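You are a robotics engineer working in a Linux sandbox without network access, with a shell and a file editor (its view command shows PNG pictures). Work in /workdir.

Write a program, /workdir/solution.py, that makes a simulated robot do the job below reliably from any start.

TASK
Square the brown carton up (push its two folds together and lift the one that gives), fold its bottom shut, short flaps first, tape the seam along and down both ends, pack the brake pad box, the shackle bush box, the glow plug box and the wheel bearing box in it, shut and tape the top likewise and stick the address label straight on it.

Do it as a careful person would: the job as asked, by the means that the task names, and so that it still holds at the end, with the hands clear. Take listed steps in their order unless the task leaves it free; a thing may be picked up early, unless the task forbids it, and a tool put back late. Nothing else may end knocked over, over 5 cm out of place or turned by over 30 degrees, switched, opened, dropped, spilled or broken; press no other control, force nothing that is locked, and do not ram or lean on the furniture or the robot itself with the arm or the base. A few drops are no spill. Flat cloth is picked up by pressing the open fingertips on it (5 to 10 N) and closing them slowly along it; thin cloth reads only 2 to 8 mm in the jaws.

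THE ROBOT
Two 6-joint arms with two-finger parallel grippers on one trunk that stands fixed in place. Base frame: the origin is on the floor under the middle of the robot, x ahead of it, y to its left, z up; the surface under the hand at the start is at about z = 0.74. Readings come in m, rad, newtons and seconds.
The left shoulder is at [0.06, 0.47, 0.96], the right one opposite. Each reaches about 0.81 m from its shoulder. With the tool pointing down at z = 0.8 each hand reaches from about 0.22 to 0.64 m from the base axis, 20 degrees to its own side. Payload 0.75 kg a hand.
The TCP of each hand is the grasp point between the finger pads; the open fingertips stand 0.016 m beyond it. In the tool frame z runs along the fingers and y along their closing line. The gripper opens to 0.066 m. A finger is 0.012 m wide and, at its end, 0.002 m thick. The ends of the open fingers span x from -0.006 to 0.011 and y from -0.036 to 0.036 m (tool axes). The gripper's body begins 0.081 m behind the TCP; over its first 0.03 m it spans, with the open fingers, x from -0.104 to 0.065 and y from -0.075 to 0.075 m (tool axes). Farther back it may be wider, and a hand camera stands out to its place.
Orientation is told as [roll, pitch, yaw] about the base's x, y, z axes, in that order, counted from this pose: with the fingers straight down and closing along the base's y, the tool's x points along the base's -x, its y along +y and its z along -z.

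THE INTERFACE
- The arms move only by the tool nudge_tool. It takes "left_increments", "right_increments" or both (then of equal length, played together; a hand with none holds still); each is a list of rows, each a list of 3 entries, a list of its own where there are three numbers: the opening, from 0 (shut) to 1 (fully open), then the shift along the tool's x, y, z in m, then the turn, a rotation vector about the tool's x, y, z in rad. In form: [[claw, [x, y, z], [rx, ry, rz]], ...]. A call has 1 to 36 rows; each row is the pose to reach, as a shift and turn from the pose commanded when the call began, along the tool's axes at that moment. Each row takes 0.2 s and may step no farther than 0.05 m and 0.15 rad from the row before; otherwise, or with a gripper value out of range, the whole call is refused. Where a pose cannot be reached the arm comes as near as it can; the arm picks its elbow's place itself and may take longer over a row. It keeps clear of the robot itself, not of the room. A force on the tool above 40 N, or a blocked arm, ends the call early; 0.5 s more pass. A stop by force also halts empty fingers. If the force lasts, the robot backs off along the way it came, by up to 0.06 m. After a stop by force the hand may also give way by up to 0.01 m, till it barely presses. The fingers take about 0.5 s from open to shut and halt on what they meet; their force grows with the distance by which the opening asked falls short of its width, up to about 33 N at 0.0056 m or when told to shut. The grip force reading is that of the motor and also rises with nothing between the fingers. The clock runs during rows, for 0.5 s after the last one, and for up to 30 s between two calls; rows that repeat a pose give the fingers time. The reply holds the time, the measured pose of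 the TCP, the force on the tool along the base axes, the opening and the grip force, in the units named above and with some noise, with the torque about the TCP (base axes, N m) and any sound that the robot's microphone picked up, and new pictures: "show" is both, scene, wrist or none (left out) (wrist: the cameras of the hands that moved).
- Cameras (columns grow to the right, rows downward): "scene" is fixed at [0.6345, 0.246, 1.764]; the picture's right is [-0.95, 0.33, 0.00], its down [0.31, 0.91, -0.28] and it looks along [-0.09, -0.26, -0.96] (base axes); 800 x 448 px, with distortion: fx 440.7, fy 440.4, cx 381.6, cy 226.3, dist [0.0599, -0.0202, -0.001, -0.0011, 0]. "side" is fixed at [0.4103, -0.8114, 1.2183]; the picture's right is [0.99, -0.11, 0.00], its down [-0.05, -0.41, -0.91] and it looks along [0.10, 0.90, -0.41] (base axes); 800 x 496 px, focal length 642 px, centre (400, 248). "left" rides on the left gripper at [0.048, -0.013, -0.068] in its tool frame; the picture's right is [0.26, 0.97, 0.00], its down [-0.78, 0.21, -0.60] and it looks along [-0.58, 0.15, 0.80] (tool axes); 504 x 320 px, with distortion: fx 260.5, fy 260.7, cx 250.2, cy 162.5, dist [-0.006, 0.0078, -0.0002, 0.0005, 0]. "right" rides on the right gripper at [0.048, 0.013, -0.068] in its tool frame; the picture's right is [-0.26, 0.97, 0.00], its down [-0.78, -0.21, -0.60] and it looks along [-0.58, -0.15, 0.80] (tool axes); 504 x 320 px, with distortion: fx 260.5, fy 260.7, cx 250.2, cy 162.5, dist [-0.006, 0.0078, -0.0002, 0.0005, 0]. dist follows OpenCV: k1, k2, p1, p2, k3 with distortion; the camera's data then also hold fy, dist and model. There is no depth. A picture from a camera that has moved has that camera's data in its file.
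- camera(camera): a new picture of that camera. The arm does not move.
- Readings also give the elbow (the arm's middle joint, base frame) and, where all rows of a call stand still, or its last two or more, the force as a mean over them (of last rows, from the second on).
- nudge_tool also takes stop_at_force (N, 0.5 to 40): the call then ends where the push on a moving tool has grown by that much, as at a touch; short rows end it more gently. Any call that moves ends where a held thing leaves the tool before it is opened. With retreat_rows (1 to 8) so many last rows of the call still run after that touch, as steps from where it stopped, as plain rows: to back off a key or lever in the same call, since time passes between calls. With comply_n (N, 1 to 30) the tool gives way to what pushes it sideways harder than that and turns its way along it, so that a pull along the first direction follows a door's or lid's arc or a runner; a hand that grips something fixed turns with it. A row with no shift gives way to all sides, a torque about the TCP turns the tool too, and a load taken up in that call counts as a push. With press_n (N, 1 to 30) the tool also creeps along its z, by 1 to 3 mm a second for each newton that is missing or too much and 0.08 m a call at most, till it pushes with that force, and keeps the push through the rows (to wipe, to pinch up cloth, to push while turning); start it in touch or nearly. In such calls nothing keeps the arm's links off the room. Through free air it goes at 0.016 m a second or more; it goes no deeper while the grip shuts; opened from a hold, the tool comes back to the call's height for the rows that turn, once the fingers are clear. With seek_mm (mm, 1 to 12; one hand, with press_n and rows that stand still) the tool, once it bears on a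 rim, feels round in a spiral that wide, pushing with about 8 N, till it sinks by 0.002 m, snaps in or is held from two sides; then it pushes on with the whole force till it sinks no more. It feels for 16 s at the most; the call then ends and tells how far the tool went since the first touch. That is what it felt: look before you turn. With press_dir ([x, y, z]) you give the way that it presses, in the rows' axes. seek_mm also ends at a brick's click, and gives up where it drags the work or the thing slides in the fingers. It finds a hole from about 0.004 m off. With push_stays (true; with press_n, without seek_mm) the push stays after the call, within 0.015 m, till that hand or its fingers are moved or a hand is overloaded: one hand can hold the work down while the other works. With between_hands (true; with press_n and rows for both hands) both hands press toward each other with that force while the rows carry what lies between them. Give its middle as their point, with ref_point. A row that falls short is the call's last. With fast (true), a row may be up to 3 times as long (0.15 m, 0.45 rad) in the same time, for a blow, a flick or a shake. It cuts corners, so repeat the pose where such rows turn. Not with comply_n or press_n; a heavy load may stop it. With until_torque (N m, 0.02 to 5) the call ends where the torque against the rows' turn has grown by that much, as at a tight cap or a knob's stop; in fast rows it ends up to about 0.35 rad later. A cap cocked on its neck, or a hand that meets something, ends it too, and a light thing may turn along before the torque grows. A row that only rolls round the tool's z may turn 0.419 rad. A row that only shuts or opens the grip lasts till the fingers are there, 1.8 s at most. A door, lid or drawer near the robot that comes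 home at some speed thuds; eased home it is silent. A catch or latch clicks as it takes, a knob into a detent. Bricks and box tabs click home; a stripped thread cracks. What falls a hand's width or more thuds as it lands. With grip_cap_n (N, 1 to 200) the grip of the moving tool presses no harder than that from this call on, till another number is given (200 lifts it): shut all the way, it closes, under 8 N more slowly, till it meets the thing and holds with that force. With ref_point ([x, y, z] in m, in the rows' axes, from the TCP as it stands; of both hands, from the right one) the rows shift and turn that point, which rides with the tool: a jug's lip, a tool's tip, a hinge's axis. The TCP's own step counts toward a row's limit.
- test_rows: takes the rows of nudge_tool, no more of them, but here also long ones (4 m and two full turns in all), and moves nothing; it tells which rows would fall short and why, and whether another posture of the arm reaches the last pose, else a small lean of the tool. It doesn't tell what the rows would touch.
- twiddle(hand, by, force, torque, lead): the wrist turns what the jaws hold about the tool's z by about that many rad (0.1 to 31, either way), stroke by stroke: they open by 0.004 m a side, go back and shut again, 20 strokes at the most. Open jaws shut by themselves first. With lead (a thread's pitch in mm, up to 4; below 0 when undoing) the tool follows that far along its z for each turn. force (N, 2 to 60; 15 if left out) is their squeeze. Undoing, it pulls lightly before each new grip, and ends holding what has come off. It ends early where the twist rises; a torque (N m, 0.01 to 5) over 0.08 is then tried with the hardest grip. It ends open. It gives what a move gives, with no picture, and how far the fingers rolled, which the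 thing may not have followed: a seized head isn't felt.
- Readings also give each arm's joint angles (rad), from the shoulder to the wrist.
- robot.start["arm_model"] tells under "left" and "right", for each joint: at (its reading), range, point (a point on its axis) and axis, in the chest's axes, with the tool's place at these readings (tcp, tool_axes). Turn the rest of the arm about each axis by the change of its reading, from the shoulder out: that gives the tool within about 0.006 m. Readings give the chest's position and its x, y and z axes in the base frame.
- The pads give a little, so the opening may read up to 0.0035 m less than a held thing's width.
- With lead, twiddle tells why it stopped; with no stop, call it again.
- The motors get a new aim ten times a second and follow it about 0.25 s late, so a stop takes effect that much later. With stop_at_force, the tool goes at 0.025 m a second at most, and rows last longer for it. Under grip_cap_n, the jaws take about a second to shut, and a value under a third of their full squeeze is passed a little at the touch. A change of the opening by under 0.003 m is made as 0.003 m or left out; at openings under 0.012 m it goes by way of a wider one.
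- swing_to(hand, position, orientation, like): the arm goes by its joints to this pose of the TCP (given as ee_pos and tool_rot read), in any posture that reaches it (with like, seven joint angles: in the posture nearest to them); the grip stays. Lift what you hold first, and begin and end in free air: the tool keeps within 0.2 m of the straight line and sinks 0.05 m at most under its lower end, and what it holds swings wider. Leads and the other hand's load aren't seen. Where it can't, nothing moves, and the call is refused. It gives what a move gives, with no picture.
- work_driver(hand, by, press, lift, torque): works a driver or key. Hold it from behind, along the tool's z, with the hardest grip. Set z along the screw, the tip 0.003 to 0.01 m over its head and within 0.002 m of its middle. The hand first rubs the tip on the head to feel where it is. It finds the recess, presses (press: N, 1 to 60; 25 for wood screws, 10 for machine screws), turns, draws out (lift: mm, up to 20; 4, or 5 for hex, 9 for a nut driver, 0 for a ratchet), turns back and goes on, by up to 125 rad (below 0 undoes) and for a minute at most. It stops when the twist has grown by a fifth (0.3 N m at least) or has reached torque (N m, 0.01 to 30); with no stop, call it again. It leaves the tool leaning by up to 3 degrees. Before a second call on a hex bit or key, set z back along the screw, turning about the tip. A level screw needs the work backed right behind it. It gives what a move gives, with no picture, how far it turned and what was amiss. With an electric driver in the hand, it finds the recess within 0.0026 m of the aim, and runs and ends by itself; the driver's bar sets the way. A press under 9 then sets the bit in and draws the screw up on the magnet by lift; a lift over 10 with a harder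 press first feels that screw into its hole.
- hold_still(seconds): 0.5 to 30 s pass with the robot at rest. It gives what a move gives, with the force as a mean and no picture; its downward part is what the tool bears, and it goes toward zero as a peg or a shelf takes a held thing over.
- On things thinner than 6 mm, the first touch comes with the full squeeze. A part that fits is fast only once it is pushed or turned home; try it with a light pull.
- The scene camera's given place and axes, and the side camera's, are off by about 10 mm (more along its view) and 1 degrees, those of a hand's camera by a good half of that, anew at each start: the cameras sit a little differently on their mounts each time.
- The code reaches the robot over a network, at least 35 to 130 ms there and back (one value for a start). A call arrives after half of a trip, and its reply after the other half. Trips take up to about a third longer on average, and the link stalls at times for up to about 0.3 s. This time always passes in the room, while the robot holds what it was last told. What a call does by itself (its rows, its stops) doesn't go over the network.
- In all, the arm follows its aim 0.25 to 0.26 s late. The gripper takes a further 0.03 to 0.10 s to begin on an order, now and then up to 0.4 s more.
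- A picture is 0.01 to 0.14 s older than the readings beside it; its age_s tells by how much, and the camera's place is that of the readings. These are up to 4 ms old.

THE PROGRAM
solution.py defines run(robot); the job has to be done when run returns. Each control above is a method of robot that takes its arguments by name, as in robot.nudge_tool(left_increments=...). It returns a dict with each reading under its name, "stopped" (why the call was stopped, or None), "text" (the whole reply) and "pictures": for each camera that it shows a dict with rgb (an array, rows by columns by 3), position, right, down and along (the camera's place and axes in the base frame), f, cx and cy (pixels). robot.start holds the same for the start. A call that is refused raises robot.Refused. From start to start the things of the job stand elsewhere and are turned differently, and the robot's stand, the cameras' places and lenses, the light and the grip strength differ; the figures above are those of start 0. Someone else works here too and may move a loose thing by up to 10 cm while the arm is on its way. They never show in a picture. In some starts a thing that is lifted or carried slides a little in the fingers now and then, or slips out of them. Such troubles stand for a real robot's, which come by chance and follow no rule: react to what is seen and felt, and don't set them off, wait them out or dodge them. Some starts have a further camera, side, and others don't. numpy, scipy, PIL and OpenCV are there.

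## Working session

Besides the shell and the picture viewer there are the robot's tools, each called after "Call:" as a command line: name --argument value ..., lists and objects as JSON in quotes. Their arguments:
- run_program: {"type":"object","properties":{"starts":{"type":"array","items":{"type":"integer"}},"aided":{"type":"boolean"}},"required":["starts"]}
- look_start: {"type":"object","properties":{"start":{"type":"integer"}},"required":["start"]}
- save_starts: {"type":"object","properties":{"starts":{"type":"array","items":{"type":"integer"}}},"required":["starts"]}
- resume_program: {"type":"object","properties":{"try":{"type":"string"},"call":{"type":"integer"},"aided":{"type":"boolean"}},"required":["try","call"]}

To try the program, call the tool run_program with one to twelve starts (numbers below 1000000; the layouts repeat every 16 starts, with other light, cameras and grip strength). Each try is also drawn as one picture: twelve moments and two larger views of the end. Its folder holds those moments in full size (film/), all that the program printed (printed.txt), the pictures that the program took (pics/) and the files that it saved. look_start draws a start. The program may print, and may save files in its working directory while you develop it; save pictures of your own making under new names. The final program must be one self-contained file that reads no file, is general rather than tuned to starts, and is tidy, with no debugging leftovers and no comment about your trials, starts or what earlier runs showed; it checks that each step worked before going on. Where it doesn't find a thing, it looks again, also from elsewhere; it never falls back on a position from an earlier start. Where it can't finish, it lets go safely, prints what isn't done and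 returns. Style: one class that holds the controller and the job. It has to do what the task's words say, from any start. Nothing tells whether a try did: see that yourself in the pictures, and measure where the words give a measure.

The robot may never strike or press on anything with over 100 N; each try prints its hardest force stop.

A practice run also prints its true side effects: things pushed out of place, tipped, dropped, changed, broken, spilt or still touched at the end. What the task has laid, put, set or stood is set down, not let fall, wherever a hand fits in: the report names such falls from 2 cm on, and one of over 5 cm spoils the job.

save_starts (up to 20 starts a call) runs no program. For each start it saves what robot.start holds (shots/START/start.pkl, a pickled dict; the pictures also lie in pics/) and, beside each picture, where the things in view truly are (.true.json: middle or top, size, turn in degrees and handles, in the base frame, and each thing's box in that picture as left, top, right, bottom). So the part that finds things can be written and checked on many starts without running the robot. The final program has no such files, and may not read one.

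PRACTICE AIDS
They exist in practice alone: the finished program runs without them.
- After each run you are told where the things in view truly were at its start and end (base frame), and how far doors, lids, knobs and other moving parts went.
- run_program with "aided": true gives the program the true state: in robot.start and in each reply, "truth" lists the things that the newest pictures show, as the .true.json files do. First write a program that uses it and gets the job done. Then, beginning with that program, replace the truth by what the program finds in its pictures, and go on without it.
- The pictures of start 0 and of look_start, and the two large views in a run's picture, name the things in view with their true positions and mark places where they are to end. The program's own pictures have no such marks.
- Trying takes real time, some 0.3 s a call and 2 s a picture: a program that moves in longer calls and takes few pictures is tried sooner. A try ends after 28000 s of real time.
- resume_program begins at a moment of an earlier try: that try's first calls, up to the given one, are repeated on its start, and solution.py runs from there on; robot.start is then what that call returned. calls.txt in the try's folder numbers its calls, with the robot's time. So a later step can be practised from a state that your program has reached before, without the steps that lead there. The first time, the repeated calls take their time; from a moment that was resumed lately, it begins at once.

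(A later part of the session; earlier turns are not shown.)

View /workdir/v/m.png

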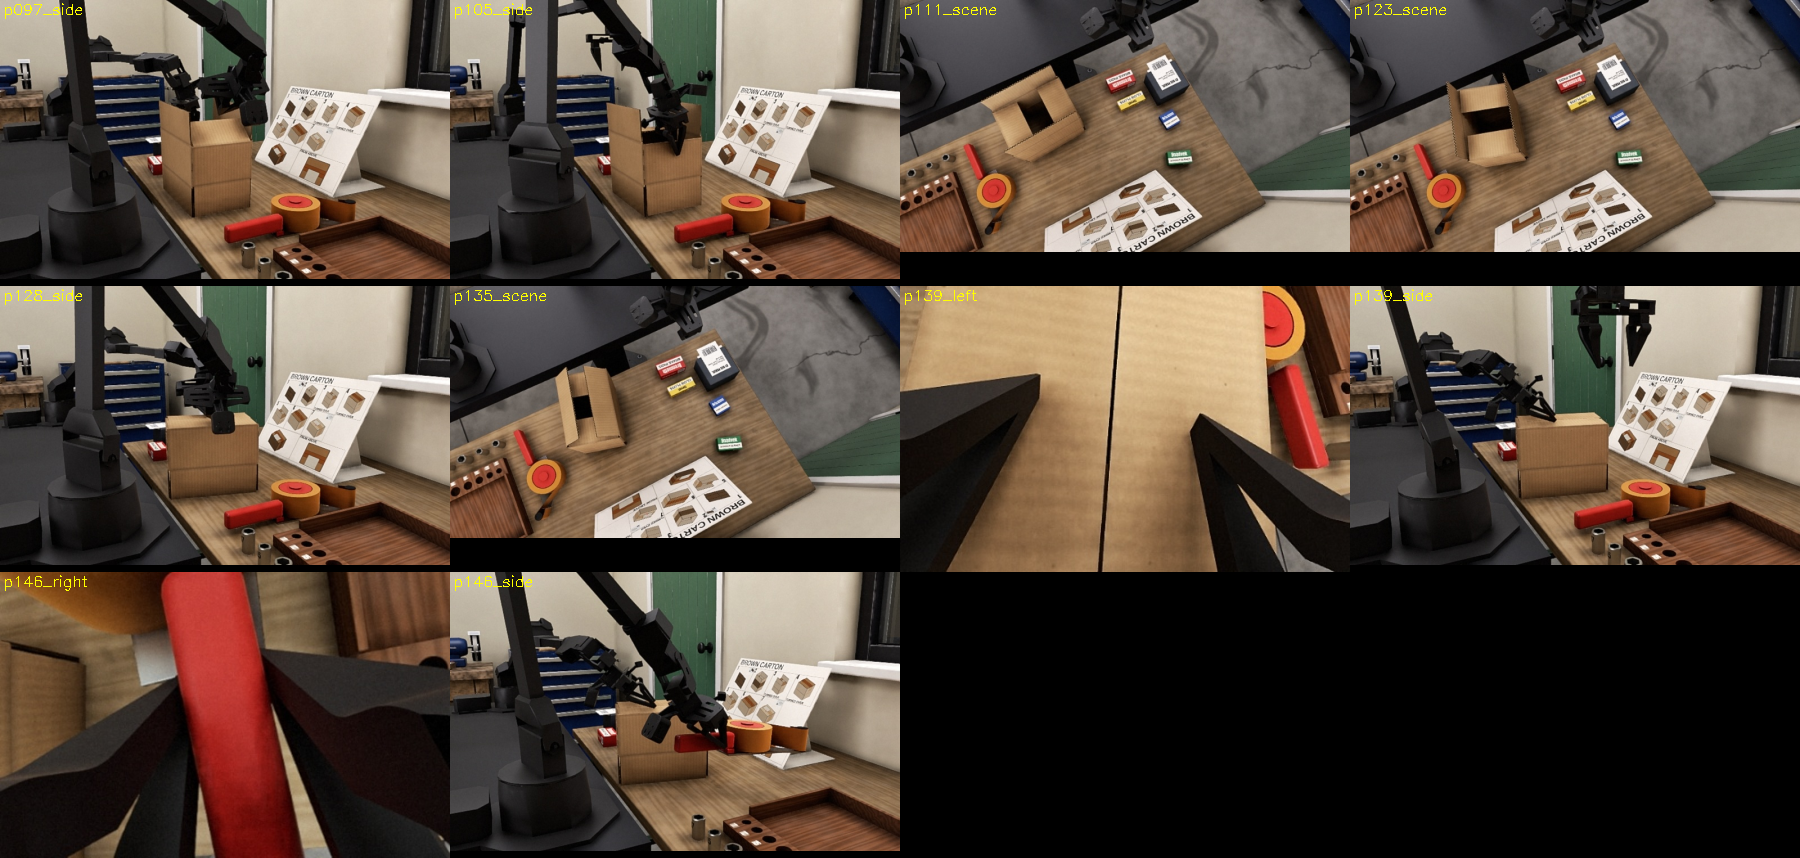

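```bash
cd /workdir; ls; ls src dev; wc -l src/* dev/*.py; cat src/00_head.py src/10_math.py
```

```text
dev
pics
runs
shots
solution.py
src
start0
v
dev:
__pycache__
base0.py
build.sh
cal.py
core.py
crop.py
design.py
devjob.py
dry.py
fitarm.py
fric.py
job.py
lay.py
mont.py
plot.py
sfm.py
show.sh
steps.py
sub.py
t.py
top.py

src:
00_head.py
10_math.py
20_calib.py
40_control.py
60_square.py
62_flaps.py
64_tape.py
    54 src/00_head.py
   150 src/10_math.py
    96 src/20_calib.py
   194 src/40_control.py
    79 src/60_square.py
    56 src/62_flaps.py
    26 src/64_tape.py
    35 dev/base0.py
    73 dev/cal.py
   247 dev/core.py
     8 dev/crop.py
    51 dev/design.py
    81 dev/devjob.py
    40 dev/dry.py
    25 dev/fitarm.py
    28 dev/fric.py
   655 dev/job.py
    26 dev/lay.py
    11 dev/mont.py
    10 dev/plot.py
    54 dev/sfm.py
   255 dev/steps.py
     6 dev/sub.py
     9 dev/t.py
    19 dev/top.py
  2288 total
"""Squares a flat carton up, tapes its bottom, packs four boxes in it, tapes its top and labels it."""
from contextlib import suppress
from types import SimpleNamespace

import cv2
import numpy as np
from scipy.sparse import coo_matrix
from scipy.sparse.csgraph import connected_components
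from scipy.spatial.transform import Rotation

X, Y, Z = np.eye(3)
ZERO = np.zeros(3)
rad = np.radians

# ---- The robot
HANDS = ("left", "right")
CAMERAS = ("left", "right", "scene", "side")
SIDE = {"left": 1, "right": -1}
DOWN = np.diag([-1.0, 1.0, -1.0])
LINK_TO_TOOL = np.array([[0.0, 0, 1], [0, 1, 0], [-1, 0, 0]])
SHOULDER = {h: np.array([0.06, 0.47 * SIDE[h], 0.96]) for h in HANDS}
JOINT_SIGN = {"left": np.array([-1.0, 1, 1, -1, 1, -1]), "right": np.ones(6)}
JOINT_LOW = np.array([-3.054, -1.815, 0.035, -3.054, -1.833, -3.054])
JOINT_HIGH = np.array([3.054, 1.222, 3.107, 3.054, 2.199, 3.054])
UPPER_ARM, FOREARM, HAND_LENGTH = np.array([0.06, 0, 0.3]), 0.3, 0.1997
OPENING = 0.066
TIP = np.array([0.00475, 0, 0.016])  # middle of the fingers' ends, tool axes
NAIL = np.array([0.0095, 0, 0.016])  # their edge on the camera's side
# How the soft joints yield: to the links' weight, to their own friction, and to a load.
LINK_WEIGHT = 9.81 * np.array([0.9, 0.6, 0.9])
SAG = np.array([0, 2.1, 2.3, 15, 8, 0]) * 1e-3
FRICTION = np.array([4.3, 2.5, 9.0, 4, 3.3, 7]) * 1e-3
LOAD_FRICTION = np.array([0, 1.2, 0.1, 0, 0, 0]) * 1e-3
STIFFNESS = np.array([75.0, 250, 220, 50, 110, 15])
# Joint poses that show the table from many sides while they exercise every joint.
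SURVEY = {
    "left": [[0.3, 0.6, 1.0, 0.4, 1.9, -1.9], [-0.1, -0.2, 1.7, 0.5, 1.1, -1.9], [0.4, 0.4, 1.2, 0.0, 1.6, -0.8],
             [1.0, 0.0, 2.0, -0.6, 0.8, -0.8], [1.4, -0.4, 2.1, -0.7, 1.5, -0.7], [-0.6, -0.3, 2.3, 0.8, 1.8, 0.5],
             [0.4, 0.2, 1.9, 1.1, 1.0, 0.4], [0.7, 0.4, 0.9, 0.0, 1.5, 1.0], [0.5, 0.5, 1.2, 0.3, 1.7, 1.2],
             [0.4, 0.0, 1.7, 0.9, 0.9, 1.4]],
    "right": [[0.8, -0.1, 2.0, 0.9, 0.5, 1.9], [0.5, 0.4, 1.3, 0.6, 0.9, 1.9], [1.0, -0.1, 1.8, 0.0, 1.2, 1.0],
              [1.3, -0.2, 1.9, -0.4, 1.1, 1.0], [0.9, 0.5, 1.2, -0.8, 1.3, 0.7], [0.5, 0.7, 0.7, 0.6, 1.9, -0.2],
              [-0.4, -0.4, 2.3, 1.0, 1.5, 0.4], [0.6, 0.4, 1.1, -0.2, 1.5, -1.6], [0.4, -0.7, 2.3, 0.0, 0.5, -1.1],
              [0.2, -0.1, 1.7, 0.0, 1.6, 0.2]],
}
# Expected errors of a camera: six joint offsets, the shift and the turn of its mount.
WRIST_PRIOR = [0.02, 0.01, 0.01, 0.04, 0.04, 0.04] + [0.006] * 6
FIXED_PRIOR = [1.0] * 6 + [0.012] * 3 + [0.02] * 3

# ---- The things
TABLE = 0.74
LONG, SHORT, HEIGHT, FLAP = 0.223, 0.153, 0.101, 0.075  # the carton, between the middles of its walls
SPOT = np.array([0.385, -0.135, TABLE])  # where both hands reach all of the carton


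# ---- Geometry

def unit(v):
    return np.asarray(v, float) / np.linalg.norm(v)


def spin(vector):
    return Rotation.from_rotvec(vector).as_matrix()


def rotvec(R):
    return Rotation.from_matrix(R).as_rotvec()


def rot_x(a):
    return np.array([[1, 0, 0], [0, np.cos(a), -np.sin(a)], [0, np.sin(a), np.cos(a)]])


def rot_y(a):
    return np.array([[np.cos(a), 0, np.sin(a)], [0, 1, 0], [-np.sin(a), 0, np.cos(a)]])


def rot_z(a):
    return np.array([[np.cos(a), -np.sin(a), 0], [np.sin(a), np.cos(a), 0], [0, 0, 1]])


def wrap(angle, period=np.pi):
    return (angle + period / 2) % period - period / 2


def at_height(point, z):
    return np.array([point[0], point[1], z])


def slant(direction, degrees):
    """The upright tipped toward a level direction."""
    return Z * np.cos(rad(degrees)) + np.asarray(direction) * np.sin(rad(degrees))


def tool(back, camera):
    """Tool axes from the way back along the fingers and the side that the hand's camera is on."""
    z = -unit(back)
    x = unit(camera - z * (camera @ z))
    return np.column_stack([x, np.cross(z, x), z])


def goal(point, R, grip=None, force=ZERO, by=ZERO):
    """A waypoint that brings the tool's point `by` to `point`, pushing with `force`."""
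    return SimpleNamespace(p=np.asarray(point, float) - R @ by, R=R, grip=grip, force=np.asarray(force, float))


def shifted(w, shift, grip=None, force=ZERO):
    return goal(w.p + shift, w.R, w.grip if grip is None else grip, force)


def blend(a, b, t):
    return goal(a.p + (b.p - a.p) * t, spin(rotvec(b.R @ a.R.T) * t) @ a.R, b.grip, a.force + (b.force - a.force) * t)


def steps(a, b, step, turn):
    """How many rows it takes from waypoint a to waypoint b."""
    spans = (np.linalg.norm(b.p - a.p) / step, np.linalg.norm(rotvec(b.R @ a.R.T)) / turn,
             np.linalg.norm(b.force - a.force) / 4)
    return max(1, int(np.ceil(max(spans) - 1e-6)))


# ---- The arms' kinematics

def chain(hand, q):
    """Elbow, wrist, TCP and tool axes at these joint angles."""
    a = q * JOINT_SIGN[hand]
    R = rot_z(a[0]) @ rot_y(a[1])
    elbow = SHOULDER[hand] + R @ UPPER_ARM
    R = R @ rot_y(a[2] - np.pi / 2)
    wrist = elbow + FOREARM * R[:, 0]
    R = R @ rot_x(a[3]) @ rot_y(a[4]) @ rot_x(a[5]) @ LINK_TO_TOOL
    return elbow, wrist, wrist + HAND_LENGTH * R[:, 2], R


def forward(hand, q):
    return chain(hand, q)[2:]


def postures(hand, p, R):
    """The joint angles that give this pose, for both bends of the wrist; none if it is too far."""
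    w = p - HAND_LENGTH * R[:, 2] - SHOULDER[hand]
    reach, upper, crank = np.linalg.norm(w), np.linalg.norm(UPPER_ARM), np.arctan2(UPPER_ARM[0], UPPER_ARM[2])
    if not 0.05 < reach < upper + FOREARM - 1e-4:
        return []
    a0 = np.arctan2(w[1], w[0])
    a1 = np.arccos(w[2] / reach) - np.arccos((upper ** 2 + reach ** 2 - FOREARM ** 2) / (2 * upper * reach)) - crank
    a2 = np.pi - np.arccos((upper ** 2 + FOREARM ** 2 - reach ** 2) / (2 * upper * FOREARM)) + crank
    M = (rot_z(a0) @ rot_y(a1 + a2 - np.pi / 2)).T @ R @ LINK_TO_TOOL.T
    return [JOINT_SIGN[hand] * [a0, a1, a2, np.arctan2(s * M[1, 0], -s * M[2, 0]),
                                s * np.arccos(np.clip(M[0, 0], -1, 1)), np.arctan2(s * M[0, 1], s * M[0, 2])]
            for s in (1, -1)]


def nearest_posture(hand, p, R, near):
    return min(postures(hand, p, R), key=lambda q: np.abs(q - near).sum(), default=None)


def ease(q):
    """How far a posture is from the joints' limits and from a stretched elbow (rad)."""
    return min((q - JOINT_LOW).min(), (JOINT_HIGH - q).min(), q[2] - 0.4)


def best_posture(hand, way):
    """The posture to begin a way in, and the least ease that it leaves along the way."""
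    dense = [blend(a, b, t) for a, b in zip(way, way[1:]) for t in np.linspace(0, 1, steps(a, b, 0.03, 0.12) + 1)[1:]]
    best = None, -9
    for first in postures(hand, way[0].p, way[0].R):
        q, least = first, min(ease(first), 0.3 + 0.01 * np.sign(first[4]))
        for w in dense:
            last, q = q, nearest_posture(hand, w.p, w.R, q)
            if q is None:
                return None, -9
            least = min(least, ease(q), 0.9 - np.abs(q - last).max())
        if least > best[1]:
            best = first, least
    return best


def within_reach(hand, w, by=TIP):
    """The waypoint, leaning about the tool's point `by` toward the shoulder as far as the reach demands."""
    point = w.p + w.R @ by
    axis = unit(np.cross(-w.R[:, 2], SHOULDER[hand] - point))
    for angle in rad(np.arange(0, 46, 2)):
        leaning = goal(point, spin(angle * axis) @ w.R, w.grip, w.force, by)
        if max(map(ease, postures(hand, leaning.p, leaning.R)), default=0) > 0.1:
            return leaning
    return w


def yielding(hand, q, direction, force, moment):
    """How far the command has to lead the joints for them to stand at q, having come from `direction`."""
    def state(angles):
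        elbow, wrist, p, R = chain(hand, angles)
        return LINK_WEIGHT @ [elbow[2], wrist[2], wrist[2] + 0.07 * R[2, 2]], p, R

    energy, p, R = state(q)
    weight, load = np.zeros(6), np.zeros(6)
    for j in range(6):
        e, pj, Rj = state(q + 1e-5 * np.eye(6)[j])
        D = Rj @ R.T
        weight[j] = (e - energy) / 1e-5
        load[j] = (force @ (pj - p) + moment @ [D[2, 1], D[0, 2], D[1, 0]]) / 1e-5
    return SAG * weight + direction * (FRICTION + LOAD_FRICTION * np.abs(weight)) + load / STIFFNESS
```

```bash
cd /workdir; cat src/20_calib.py src/40_control.py
```

```text
# ---- Calibration from pictures

def camera_pose(view, errors):
    """Where a camera truly was, given the errors of its arm's joints and of its mount."""
    if view.name not in HANDS:
        return view.position + errors[6:9], spin(errors[9:]) @ view.axes
    p, R = forward(view.name, view.joints + errors[:6])
    return p + R @ (view.mount[0] + errors[6:9]), R @ spin(errors[9:]) @ view.mount[1]


def rays(points, axes):
    d = np.c_[points, np.ones(len(points))] @ np.swapaxes(axes, -1, -2)
    return d / np.linalg.norm(d, axis=1, keepdims=True)


def features(view, mask):
    grey = cv2.createCLAHE(2, (4, 4)).apply(cv2.cvtColor(view.rgb, cv2.COLOR_RGB2GRAY))
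    keys, words = cv2.SIFT_create(1500, 4, 0.02, enable_precise_upscale=True).detectAndCompute(grey, mask)
    if len(keys) < 2:
        return np.zeros((2, 2)), np.zeros((2, 128), np.float32)
    points = cv2.undistortPoints(np.array([k.pt for k in keys])[:, None], view.K, view.dist)[:, 0]
    return points, np.sqrt(words / np.maximum(words.sum(1, keepdims=True), 1))


def match(one, other, seen, known):
    """Index pairs of the features that two views share."""
    likeness = seen[1] @ known[1].T
    a, b = np.arange(len(likeness)), likeness.argmax(1)
    best, good = likeness[a, b], likeness.argmax(0)[b] == a
    likeness[a, b] = 0
    good &= 1 - best < 0.64 * (1 - likeness.max(1))
    skew = np.cross(rays(seen[0], one.axes), rays(known[0][b], other.axes)) @ unit(one.position - other.position)
    pairs = np.c_[a, b][good & (np.abs(skew) < 0.2)]
    if len(pairs) >= 12:
        _, kept = cv2.findEssentialMat(seen[0][pairs[:, 0]], known[0][pairs[:, 1]], np.eye(3), cv2.RANSAC, 0.999, 0.005)
        if kept is not None and kept.sum() >= 12:
            return pairs[kept[:, 0] > 0]
    return pairs[:0]


def tracks(views, masks):
    """Sightings (view, landmark, image point) of the landmarks that three or more views share."""
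    found = [features(v, masks.get(v.name)) for v in views]
    first = np.cumsum([0] + [len(f[0]) for f in found])
    links = np.vstack([match(views[i], views[j], found[i], found[j]) + first[[i, j]]
                       for i in range(len(views)) for j in range(i)])
    graph = coo_matrix((np.ones(len(links)), links.T), shape=(first[-1], first[-1]))
    mark = connected_components(graph, directed=False)[1]
    view = np.repeat(np.arange(len(views)), np.diff(first))
    count = np.bincount(mark)
    keep = ((count >= 3) & (count == np.bincount(np.unique(np.c_[mark, view], axis=0)[:, 0])))[mark]
    return view[keep], np.unique(mark[keep], return_inverse=True)[1], np.vstack([f[0] for f in found])[keep]


def adjust(views, view, mark, seen):
    """Bundle adjustment: the errors of every camera, and what is left of each sighting's miss (px)."""
    def per_mark(values):
        total = np.zeros((mark.max() + 1,) + values.shape[1:])
        np.add.at(total, mark, values)
        return total

    slots = [CAMERAS.index(v.name) for v in views]
    prior = np.array(2 * WRIST_PRIOR + 2 * FIXED_PRIOR) ** -2
    focal = np.array([v.K[0, 0] for v in views])[view]
    errors = np.zeros((4, 12))
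    ray = np.vstack([rays(seen[view == i], v.axes) for i, v in enumerate(views)])
    across = np.eye(3) - ray[:, :, None] * ray[:, None]
    origin = np.array([v.position for v in views])[view, :, None]
    marks = np.linalg.solve(per_mark(across) + 1e-6 * np.eye(3), per_mark(across @ origin))[..., 0]
    for slack in np.repeat([30, 15, 8, 4, 2, 1, 1, 1], 3):
        P, R = map(np.array, zip(*[camera_pose(v, errors[k]) for v, k in zip(views, slots)]))
        effect = np.zeros((len(views), 6, 48))
        for i, (v, k) in enumerate(zip(views, slots)):
            for j in range(12):
                p, axes = camera_pose(v, errors[k] + 1e-5 * np.eye(12)[j])
                effect[i, :, 12 * k + j] = np.r_[p - P[i], rotvec(axes @ R[i].T)] / 1e-5
        offset = marks[mark] - P[view]
        local = np.einsum("nji,nj->ni", R[view], offset)
        depth = np.maximum(local[:, 2:], 0.05)
        miss = (local[:, :2] / depth - seen) * focal[:, None]
        size = np.linalg.norm(miss, axis=1)
        weight = 2 * (local[:, 2] > 0.05) / np.hypot(1, size / slack)
        slope = np.concatenate([np.tile(np.eye(2), (len(view), 1, 1)), -(local[:, :2] / depth)[..., None]], 2)
        by_mark = slope @ R[view].transpose(0, 2, 1) * (weight * focal / depth[:, 0])[:, None, None]
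        by_error = np.concatenate([-by_mark, np.cross(by_mark, offset[:, None])], 2) @ effect[view]
        miss, back = (miss * weight[:, None])[..., None], by_mark.transpose(0, 2, 1)
        inverse = np.linalg.inv(per_mark(back @ by_mark) + 100 * np.eye(3))
        mixed, pull = per_mark(back @ by_error), per_mark(back @ miss)
        J, W = by_error.reshape(-1, 48), mixed.reshape(-1, 48)
        change = np.linalg.solve(J.T @ J + np.diag(prior) - W.T @ (inverse @ mixed).reshape(-1, 48),
                                 W.T @ (inverse @ pull).ravel() - J.T @ miss.ravel() - prior * errors.ravel())
        errors += change.reshape(4, 12)
        marks -= (inverse @ (pull + (mixed @ change)[..., None]))[..., 0]
    return dict(zip(CAMERAS, errors)), size


class CartonJob:
    """The controller of both arms and the job that they do. A step that fails raises RuntimeError."""

    def __init__(self, robot):
        self.robot = robot
        self.reply = robot.start
        self.cameras = [name for name in CAMERAS if name in robot.start["pictures"]]
        self.errors = {name: np.zeros(12) for name in CAMERAS}
        self.posture = {h: self.joints(h) for h in HANDS}
        self.aim = {h: goal(*self.pose(h), grip=1.0) for h in HANDS}
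        self.command = dict(self.aim)
        self.direction = {h: np.zeros(6) for h in HANDS}
        self.load = {h: None for h in HANDS}
        self.heard = ""

    # ---- Readings

    def call(self, name, **arguments):
        reply = getattr(self.robot, name)(**arguments)
        self.reply = {**self.reply, **reply}
        self.heard += " ".join(line for line in reply["text"].split("\n") if "heard" in line)
        return reply

    def read_pose(self, hand):
        turn = Rotation.from_euler("xyz", self.reply[hand + "_tool_rot"]).as_matrix()
        return np.array(self.reply[hand + "_ee_pos"]), turn @ DOWN

    def joints(self, hand):
        """The joint angles as they are read."""
        coarse = np.delete(self.reply[hand + "_joint angles"], 2)
        fine = nearest_posture(hand, *self.read_pose(hand), coarse)
        return fine if fine is not None and np.abs(fine - coarse).max() < 0.01 else coarse

    def pose(self, hand):
        """Where the tool truly is."""
        return forward(hand, self.joints(hand) + self.errors[hand][:6])

    def where(self, hand, point=TIP):
        p, R = self.pose(hand)
        return p + R @ point

    def opening(self, hand):
        return self.reply[hand + "_opening"]

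    # ---- Motion

    def lead(self, hand, q, force, grip):
        """The pose to command so that the arm truly stands at q and pushes with `force`."""
        self.direction[hand] = np.clip(self.direction[hand] + (q - self.posture[hand]) / 0.003, -1, 1)
        self.posture[hand] = q
        moment, load = ZERO, self.load[hand]
        if load:
            R = forward(hand, q)[1]
            moment = np.cross(R @ load.point, force) + np.cross(R @ load.middle, load.weight * Z)
            force = force + load.weight * Z
        lead = yielding(hand, q, self.direction[hand], force, moment)
        return goal(*forward(hand, q - self.errors[hand][:6] + lead), grip)

    def swing(self, hand, q):
        """Goes to a posture by the joints, which also makes the commanded pose known again."""
        grip = self.aim[hand].grip
        command = self.lead(hand, q, ZERO, grip)
        self.call("swing_to", hand=hand, position=command.p.tolist(), like=np.insert(q, 2, 0).tolist(),
                  orientation=Rotation.from_matrix(command.R @ DOWN).as_euler("xyz").tolist())
        self.command[hand], self.aim[hand] = command, goal(*forward(hand, q), grip)

    def recover(self, hand, known):
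        """Takes up the place where a stop has left the arm; `known` if that is the commanded pose now."""
        q = self.joints(hand) + self.errors[hand][:6]
        grip = self.command[hand].grip
        self.posture[hand], self.direction[hand] = q, np.zeros(6)
        self.aim[hand], self.command[hand] = goal(*self.pose(hand), grip), goal(*self.read_pose(hand), grip)
        if not known:
            with suppress(self.robot.Refused):
                self.swing(hand, q)

    def play(self, commands, hold, **options):
        """Sends commanded poses, the same number for each hand, in as few calls as may be."""
        rows, last = [], {h: self.command[h] for h in commands}
        for poses in zip(*commands.values()):
            target = dict(zip(commands, poses))
            count = max(steps(last[h], target[h], 0.049, 0.148) for h in target)
            rows += [{h: blend(last[h], target[h], (i + 1) / count) for h in target} for i in range(count)]
            last = target
        rows += [last] * hold
        while rows:
            count = 1
            while count < min(36, len(rows)) and all(
                    np.linalg.norm(rotvec(self.command[h].R.T @ w.R)) < 2.9 for h, w in rows[count].items()):
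                count += 1
            for h in commands:
                base = self.command[h]
                options[h + "_increments"] = [[float(row[h].grip), (base.R.T @ (row[h].p - base.p)).tolist(),
                                               rotvec(base.R.T @ row[h].R).tolist()] for row in rows[:count]]
            reply = self.call("nudge_tool", **options)
            self.command.update(rows[count - 1])
            if reply["stopped"] or "out of reach" in reply["text"]:
                for h in commands:
                    self.recover(h, "measured one" in reply["text"])
                raise RuntimeError("a move ended early: " + str(reply["stopped"] or "out of reach"))
            rows = rows[count:]

    def move(self, ways, step=0.03, turn=0.12, hold=0, **options):
        """Moves hands in step along straight lines through their waypoints."""
        aim, posture, path = dict(self.aim), dict(self.posture), {h: [] for h in ways}
        for points in zip(*ways.values()):
            count = max(steps(aim[h], w, step, turn) for h, w in zip(ways, points))
            for h, w in zip(ways, points):
                w = shifted(w, ZERO, aim[h].grip if w.grip is None else w.grip, w.force)
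                for i in range(count):
                    on = blend(aim[h], w, (i + 1) / count)
                    posture[h] = nearest_posture(h, on.p, on.R, posture[h])
                    if posture[h] is None:
                        raise RuntimeError(f"the {h} hand cannot reach {on.p.round(2)}")
                    path[h].append((posture[h], on.force, on.grip))
                aim[h] = w
        self.aim = aim
        self.play({h: [self.lead(h, *row) for row in path[h]] for h in ways}, hold, **options)

    def go(self, hand, *way, **options):
        self.move({hand: way}, **options)

    def grip(self, hand, opening, hold=3, **options):
        self.go(hand, shifted(self.aim[hand], ZERO, opening, self.aim[hand].force), hold=hold, **options)

    def travel(self, postures_wanted, grips=None, hold=0):
        """Moves hands through free air, straight in their joints."""
        for h, q in postures_wanted.items():
            if q[4] * self.posture[h][4] < 0:
                self.swing(h, q)
        start = dict(self.posture)
        count = 1 + int(max(np.abs(q - start[h]).max() for h, q in postures_wanted.items()) / 0.1)
        commands = {}
        for h, q in postures_wanted.items():
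            self.aim[h] = goal(*forward(h, q), (grips or {}).get(h, self.aim[h].grip))
            commands[h] = [self.lead(h, on, ZERO, self.aim[h].grip) for on in np.linspace(start[h], q, count + 1)[1:]]
        self.play(commands, hold)

    def begin(self, ways):
        """Travels to the first waypoints, in postures that serve for the whole ways."""
        firsts = {h: best_posture(h, way) for h, way in ways.items()}
        for h, (_, least) in firsts.items():
            if least < 0:
                raise RuntimeError(f"the {h} hand cannot go the way from {ways[h][0].p.round(2)}")
        self.travel({h: q for h, (q, _) in firsts.items()}, {h: way[0].grip for h, way in ways.items()})

    def park(self, *hands):
        """Takes hands up beside the work, where their cameras look at it."""
        rest = {h: goal(SPOT + [-0.02, 0.31 * SIDE[h], 0.34], tool(Z, SIDE[h] * Y)) for h in hands or HANDS}
        self.travel({h: postures(h, w.p, w.R)[0] for h, w in rest.items()}, {h: 1.0 for h in rest}, hold=1)

    # ---- Pictures

    def view(self, name, picture):
        U, _, V = np.linalg.svd(np.column_stack([picture["right"], picture["down"], picture["along"]]))
        K = np.array([[picture["f"], 0, picture["cx"]], [0, picture.get("fy", picture["f"]), picture["cy"]], [0, 0, 1]])
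        view = SimpleNamespace(name=name, rgb=picture["rgb"], K=K, dist=np.array(picture.get("dist", np.zeros(5))),
                               position=np.array(picture["position"]), axes=U @ V)
        if name in HANDS:
            p, R = self.read_pose(name)
            view.joints, view.mount = self.joints(name), (R.T @ (view.position - p), R.T @ view.axes)
        view.arms = {h: self.joints(h) for h in HANDS}
        view.pose = camera_pose(view, self.errors[name])
        return view

    def look(self, *names):
        names = [name for name in names or CAMERAS if name in self.cameras]
        return [self.view(name, self.call("camera", camera=name)["pictures"][name]) for name in names]

    def calibrate(self):
        """Looks round the table and works the errors of the joints and cameras out from the pictures."""
        views = [self.view(name, picture) for name, picture in self.robot.start["pictures"].items()]
        for h in HANDS:
            self.swing(h, self.posture[h])
        for left, right in zip(SURVEY["left"], SURVEY["right"]):
            self.travel({"left": np.array(left), "right": np.array(right)}, hold=1)
            views += self.look(*HANDS)
        self.park()
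        views += self.look(*HANDS)
        masks = {}
        for h in HANDS:
            fingers = np.percentile([v.rgb.max(2) for v in views if v.name == h], 75, axis=0) < 60
            masks[h] = cv2.erode((~fingers).astype(np.uint8), np.ones((9, 9)))
        self.errors, misses = adjust(views, *tracks(views, masks))
        if np.median(misses) > 1:
            raise RuntimeError("the pictures do not agree with each other")
        for v in views:
            v.pose = camera_pose(v, self.errors[v.name])
        for h in HANDS:
            self.posture[h] = self.posture[h] + self.errors[h][:6]
            self.aim[h] = goal(*forward(h, self.posture[h]), 1.0)
        return views
```

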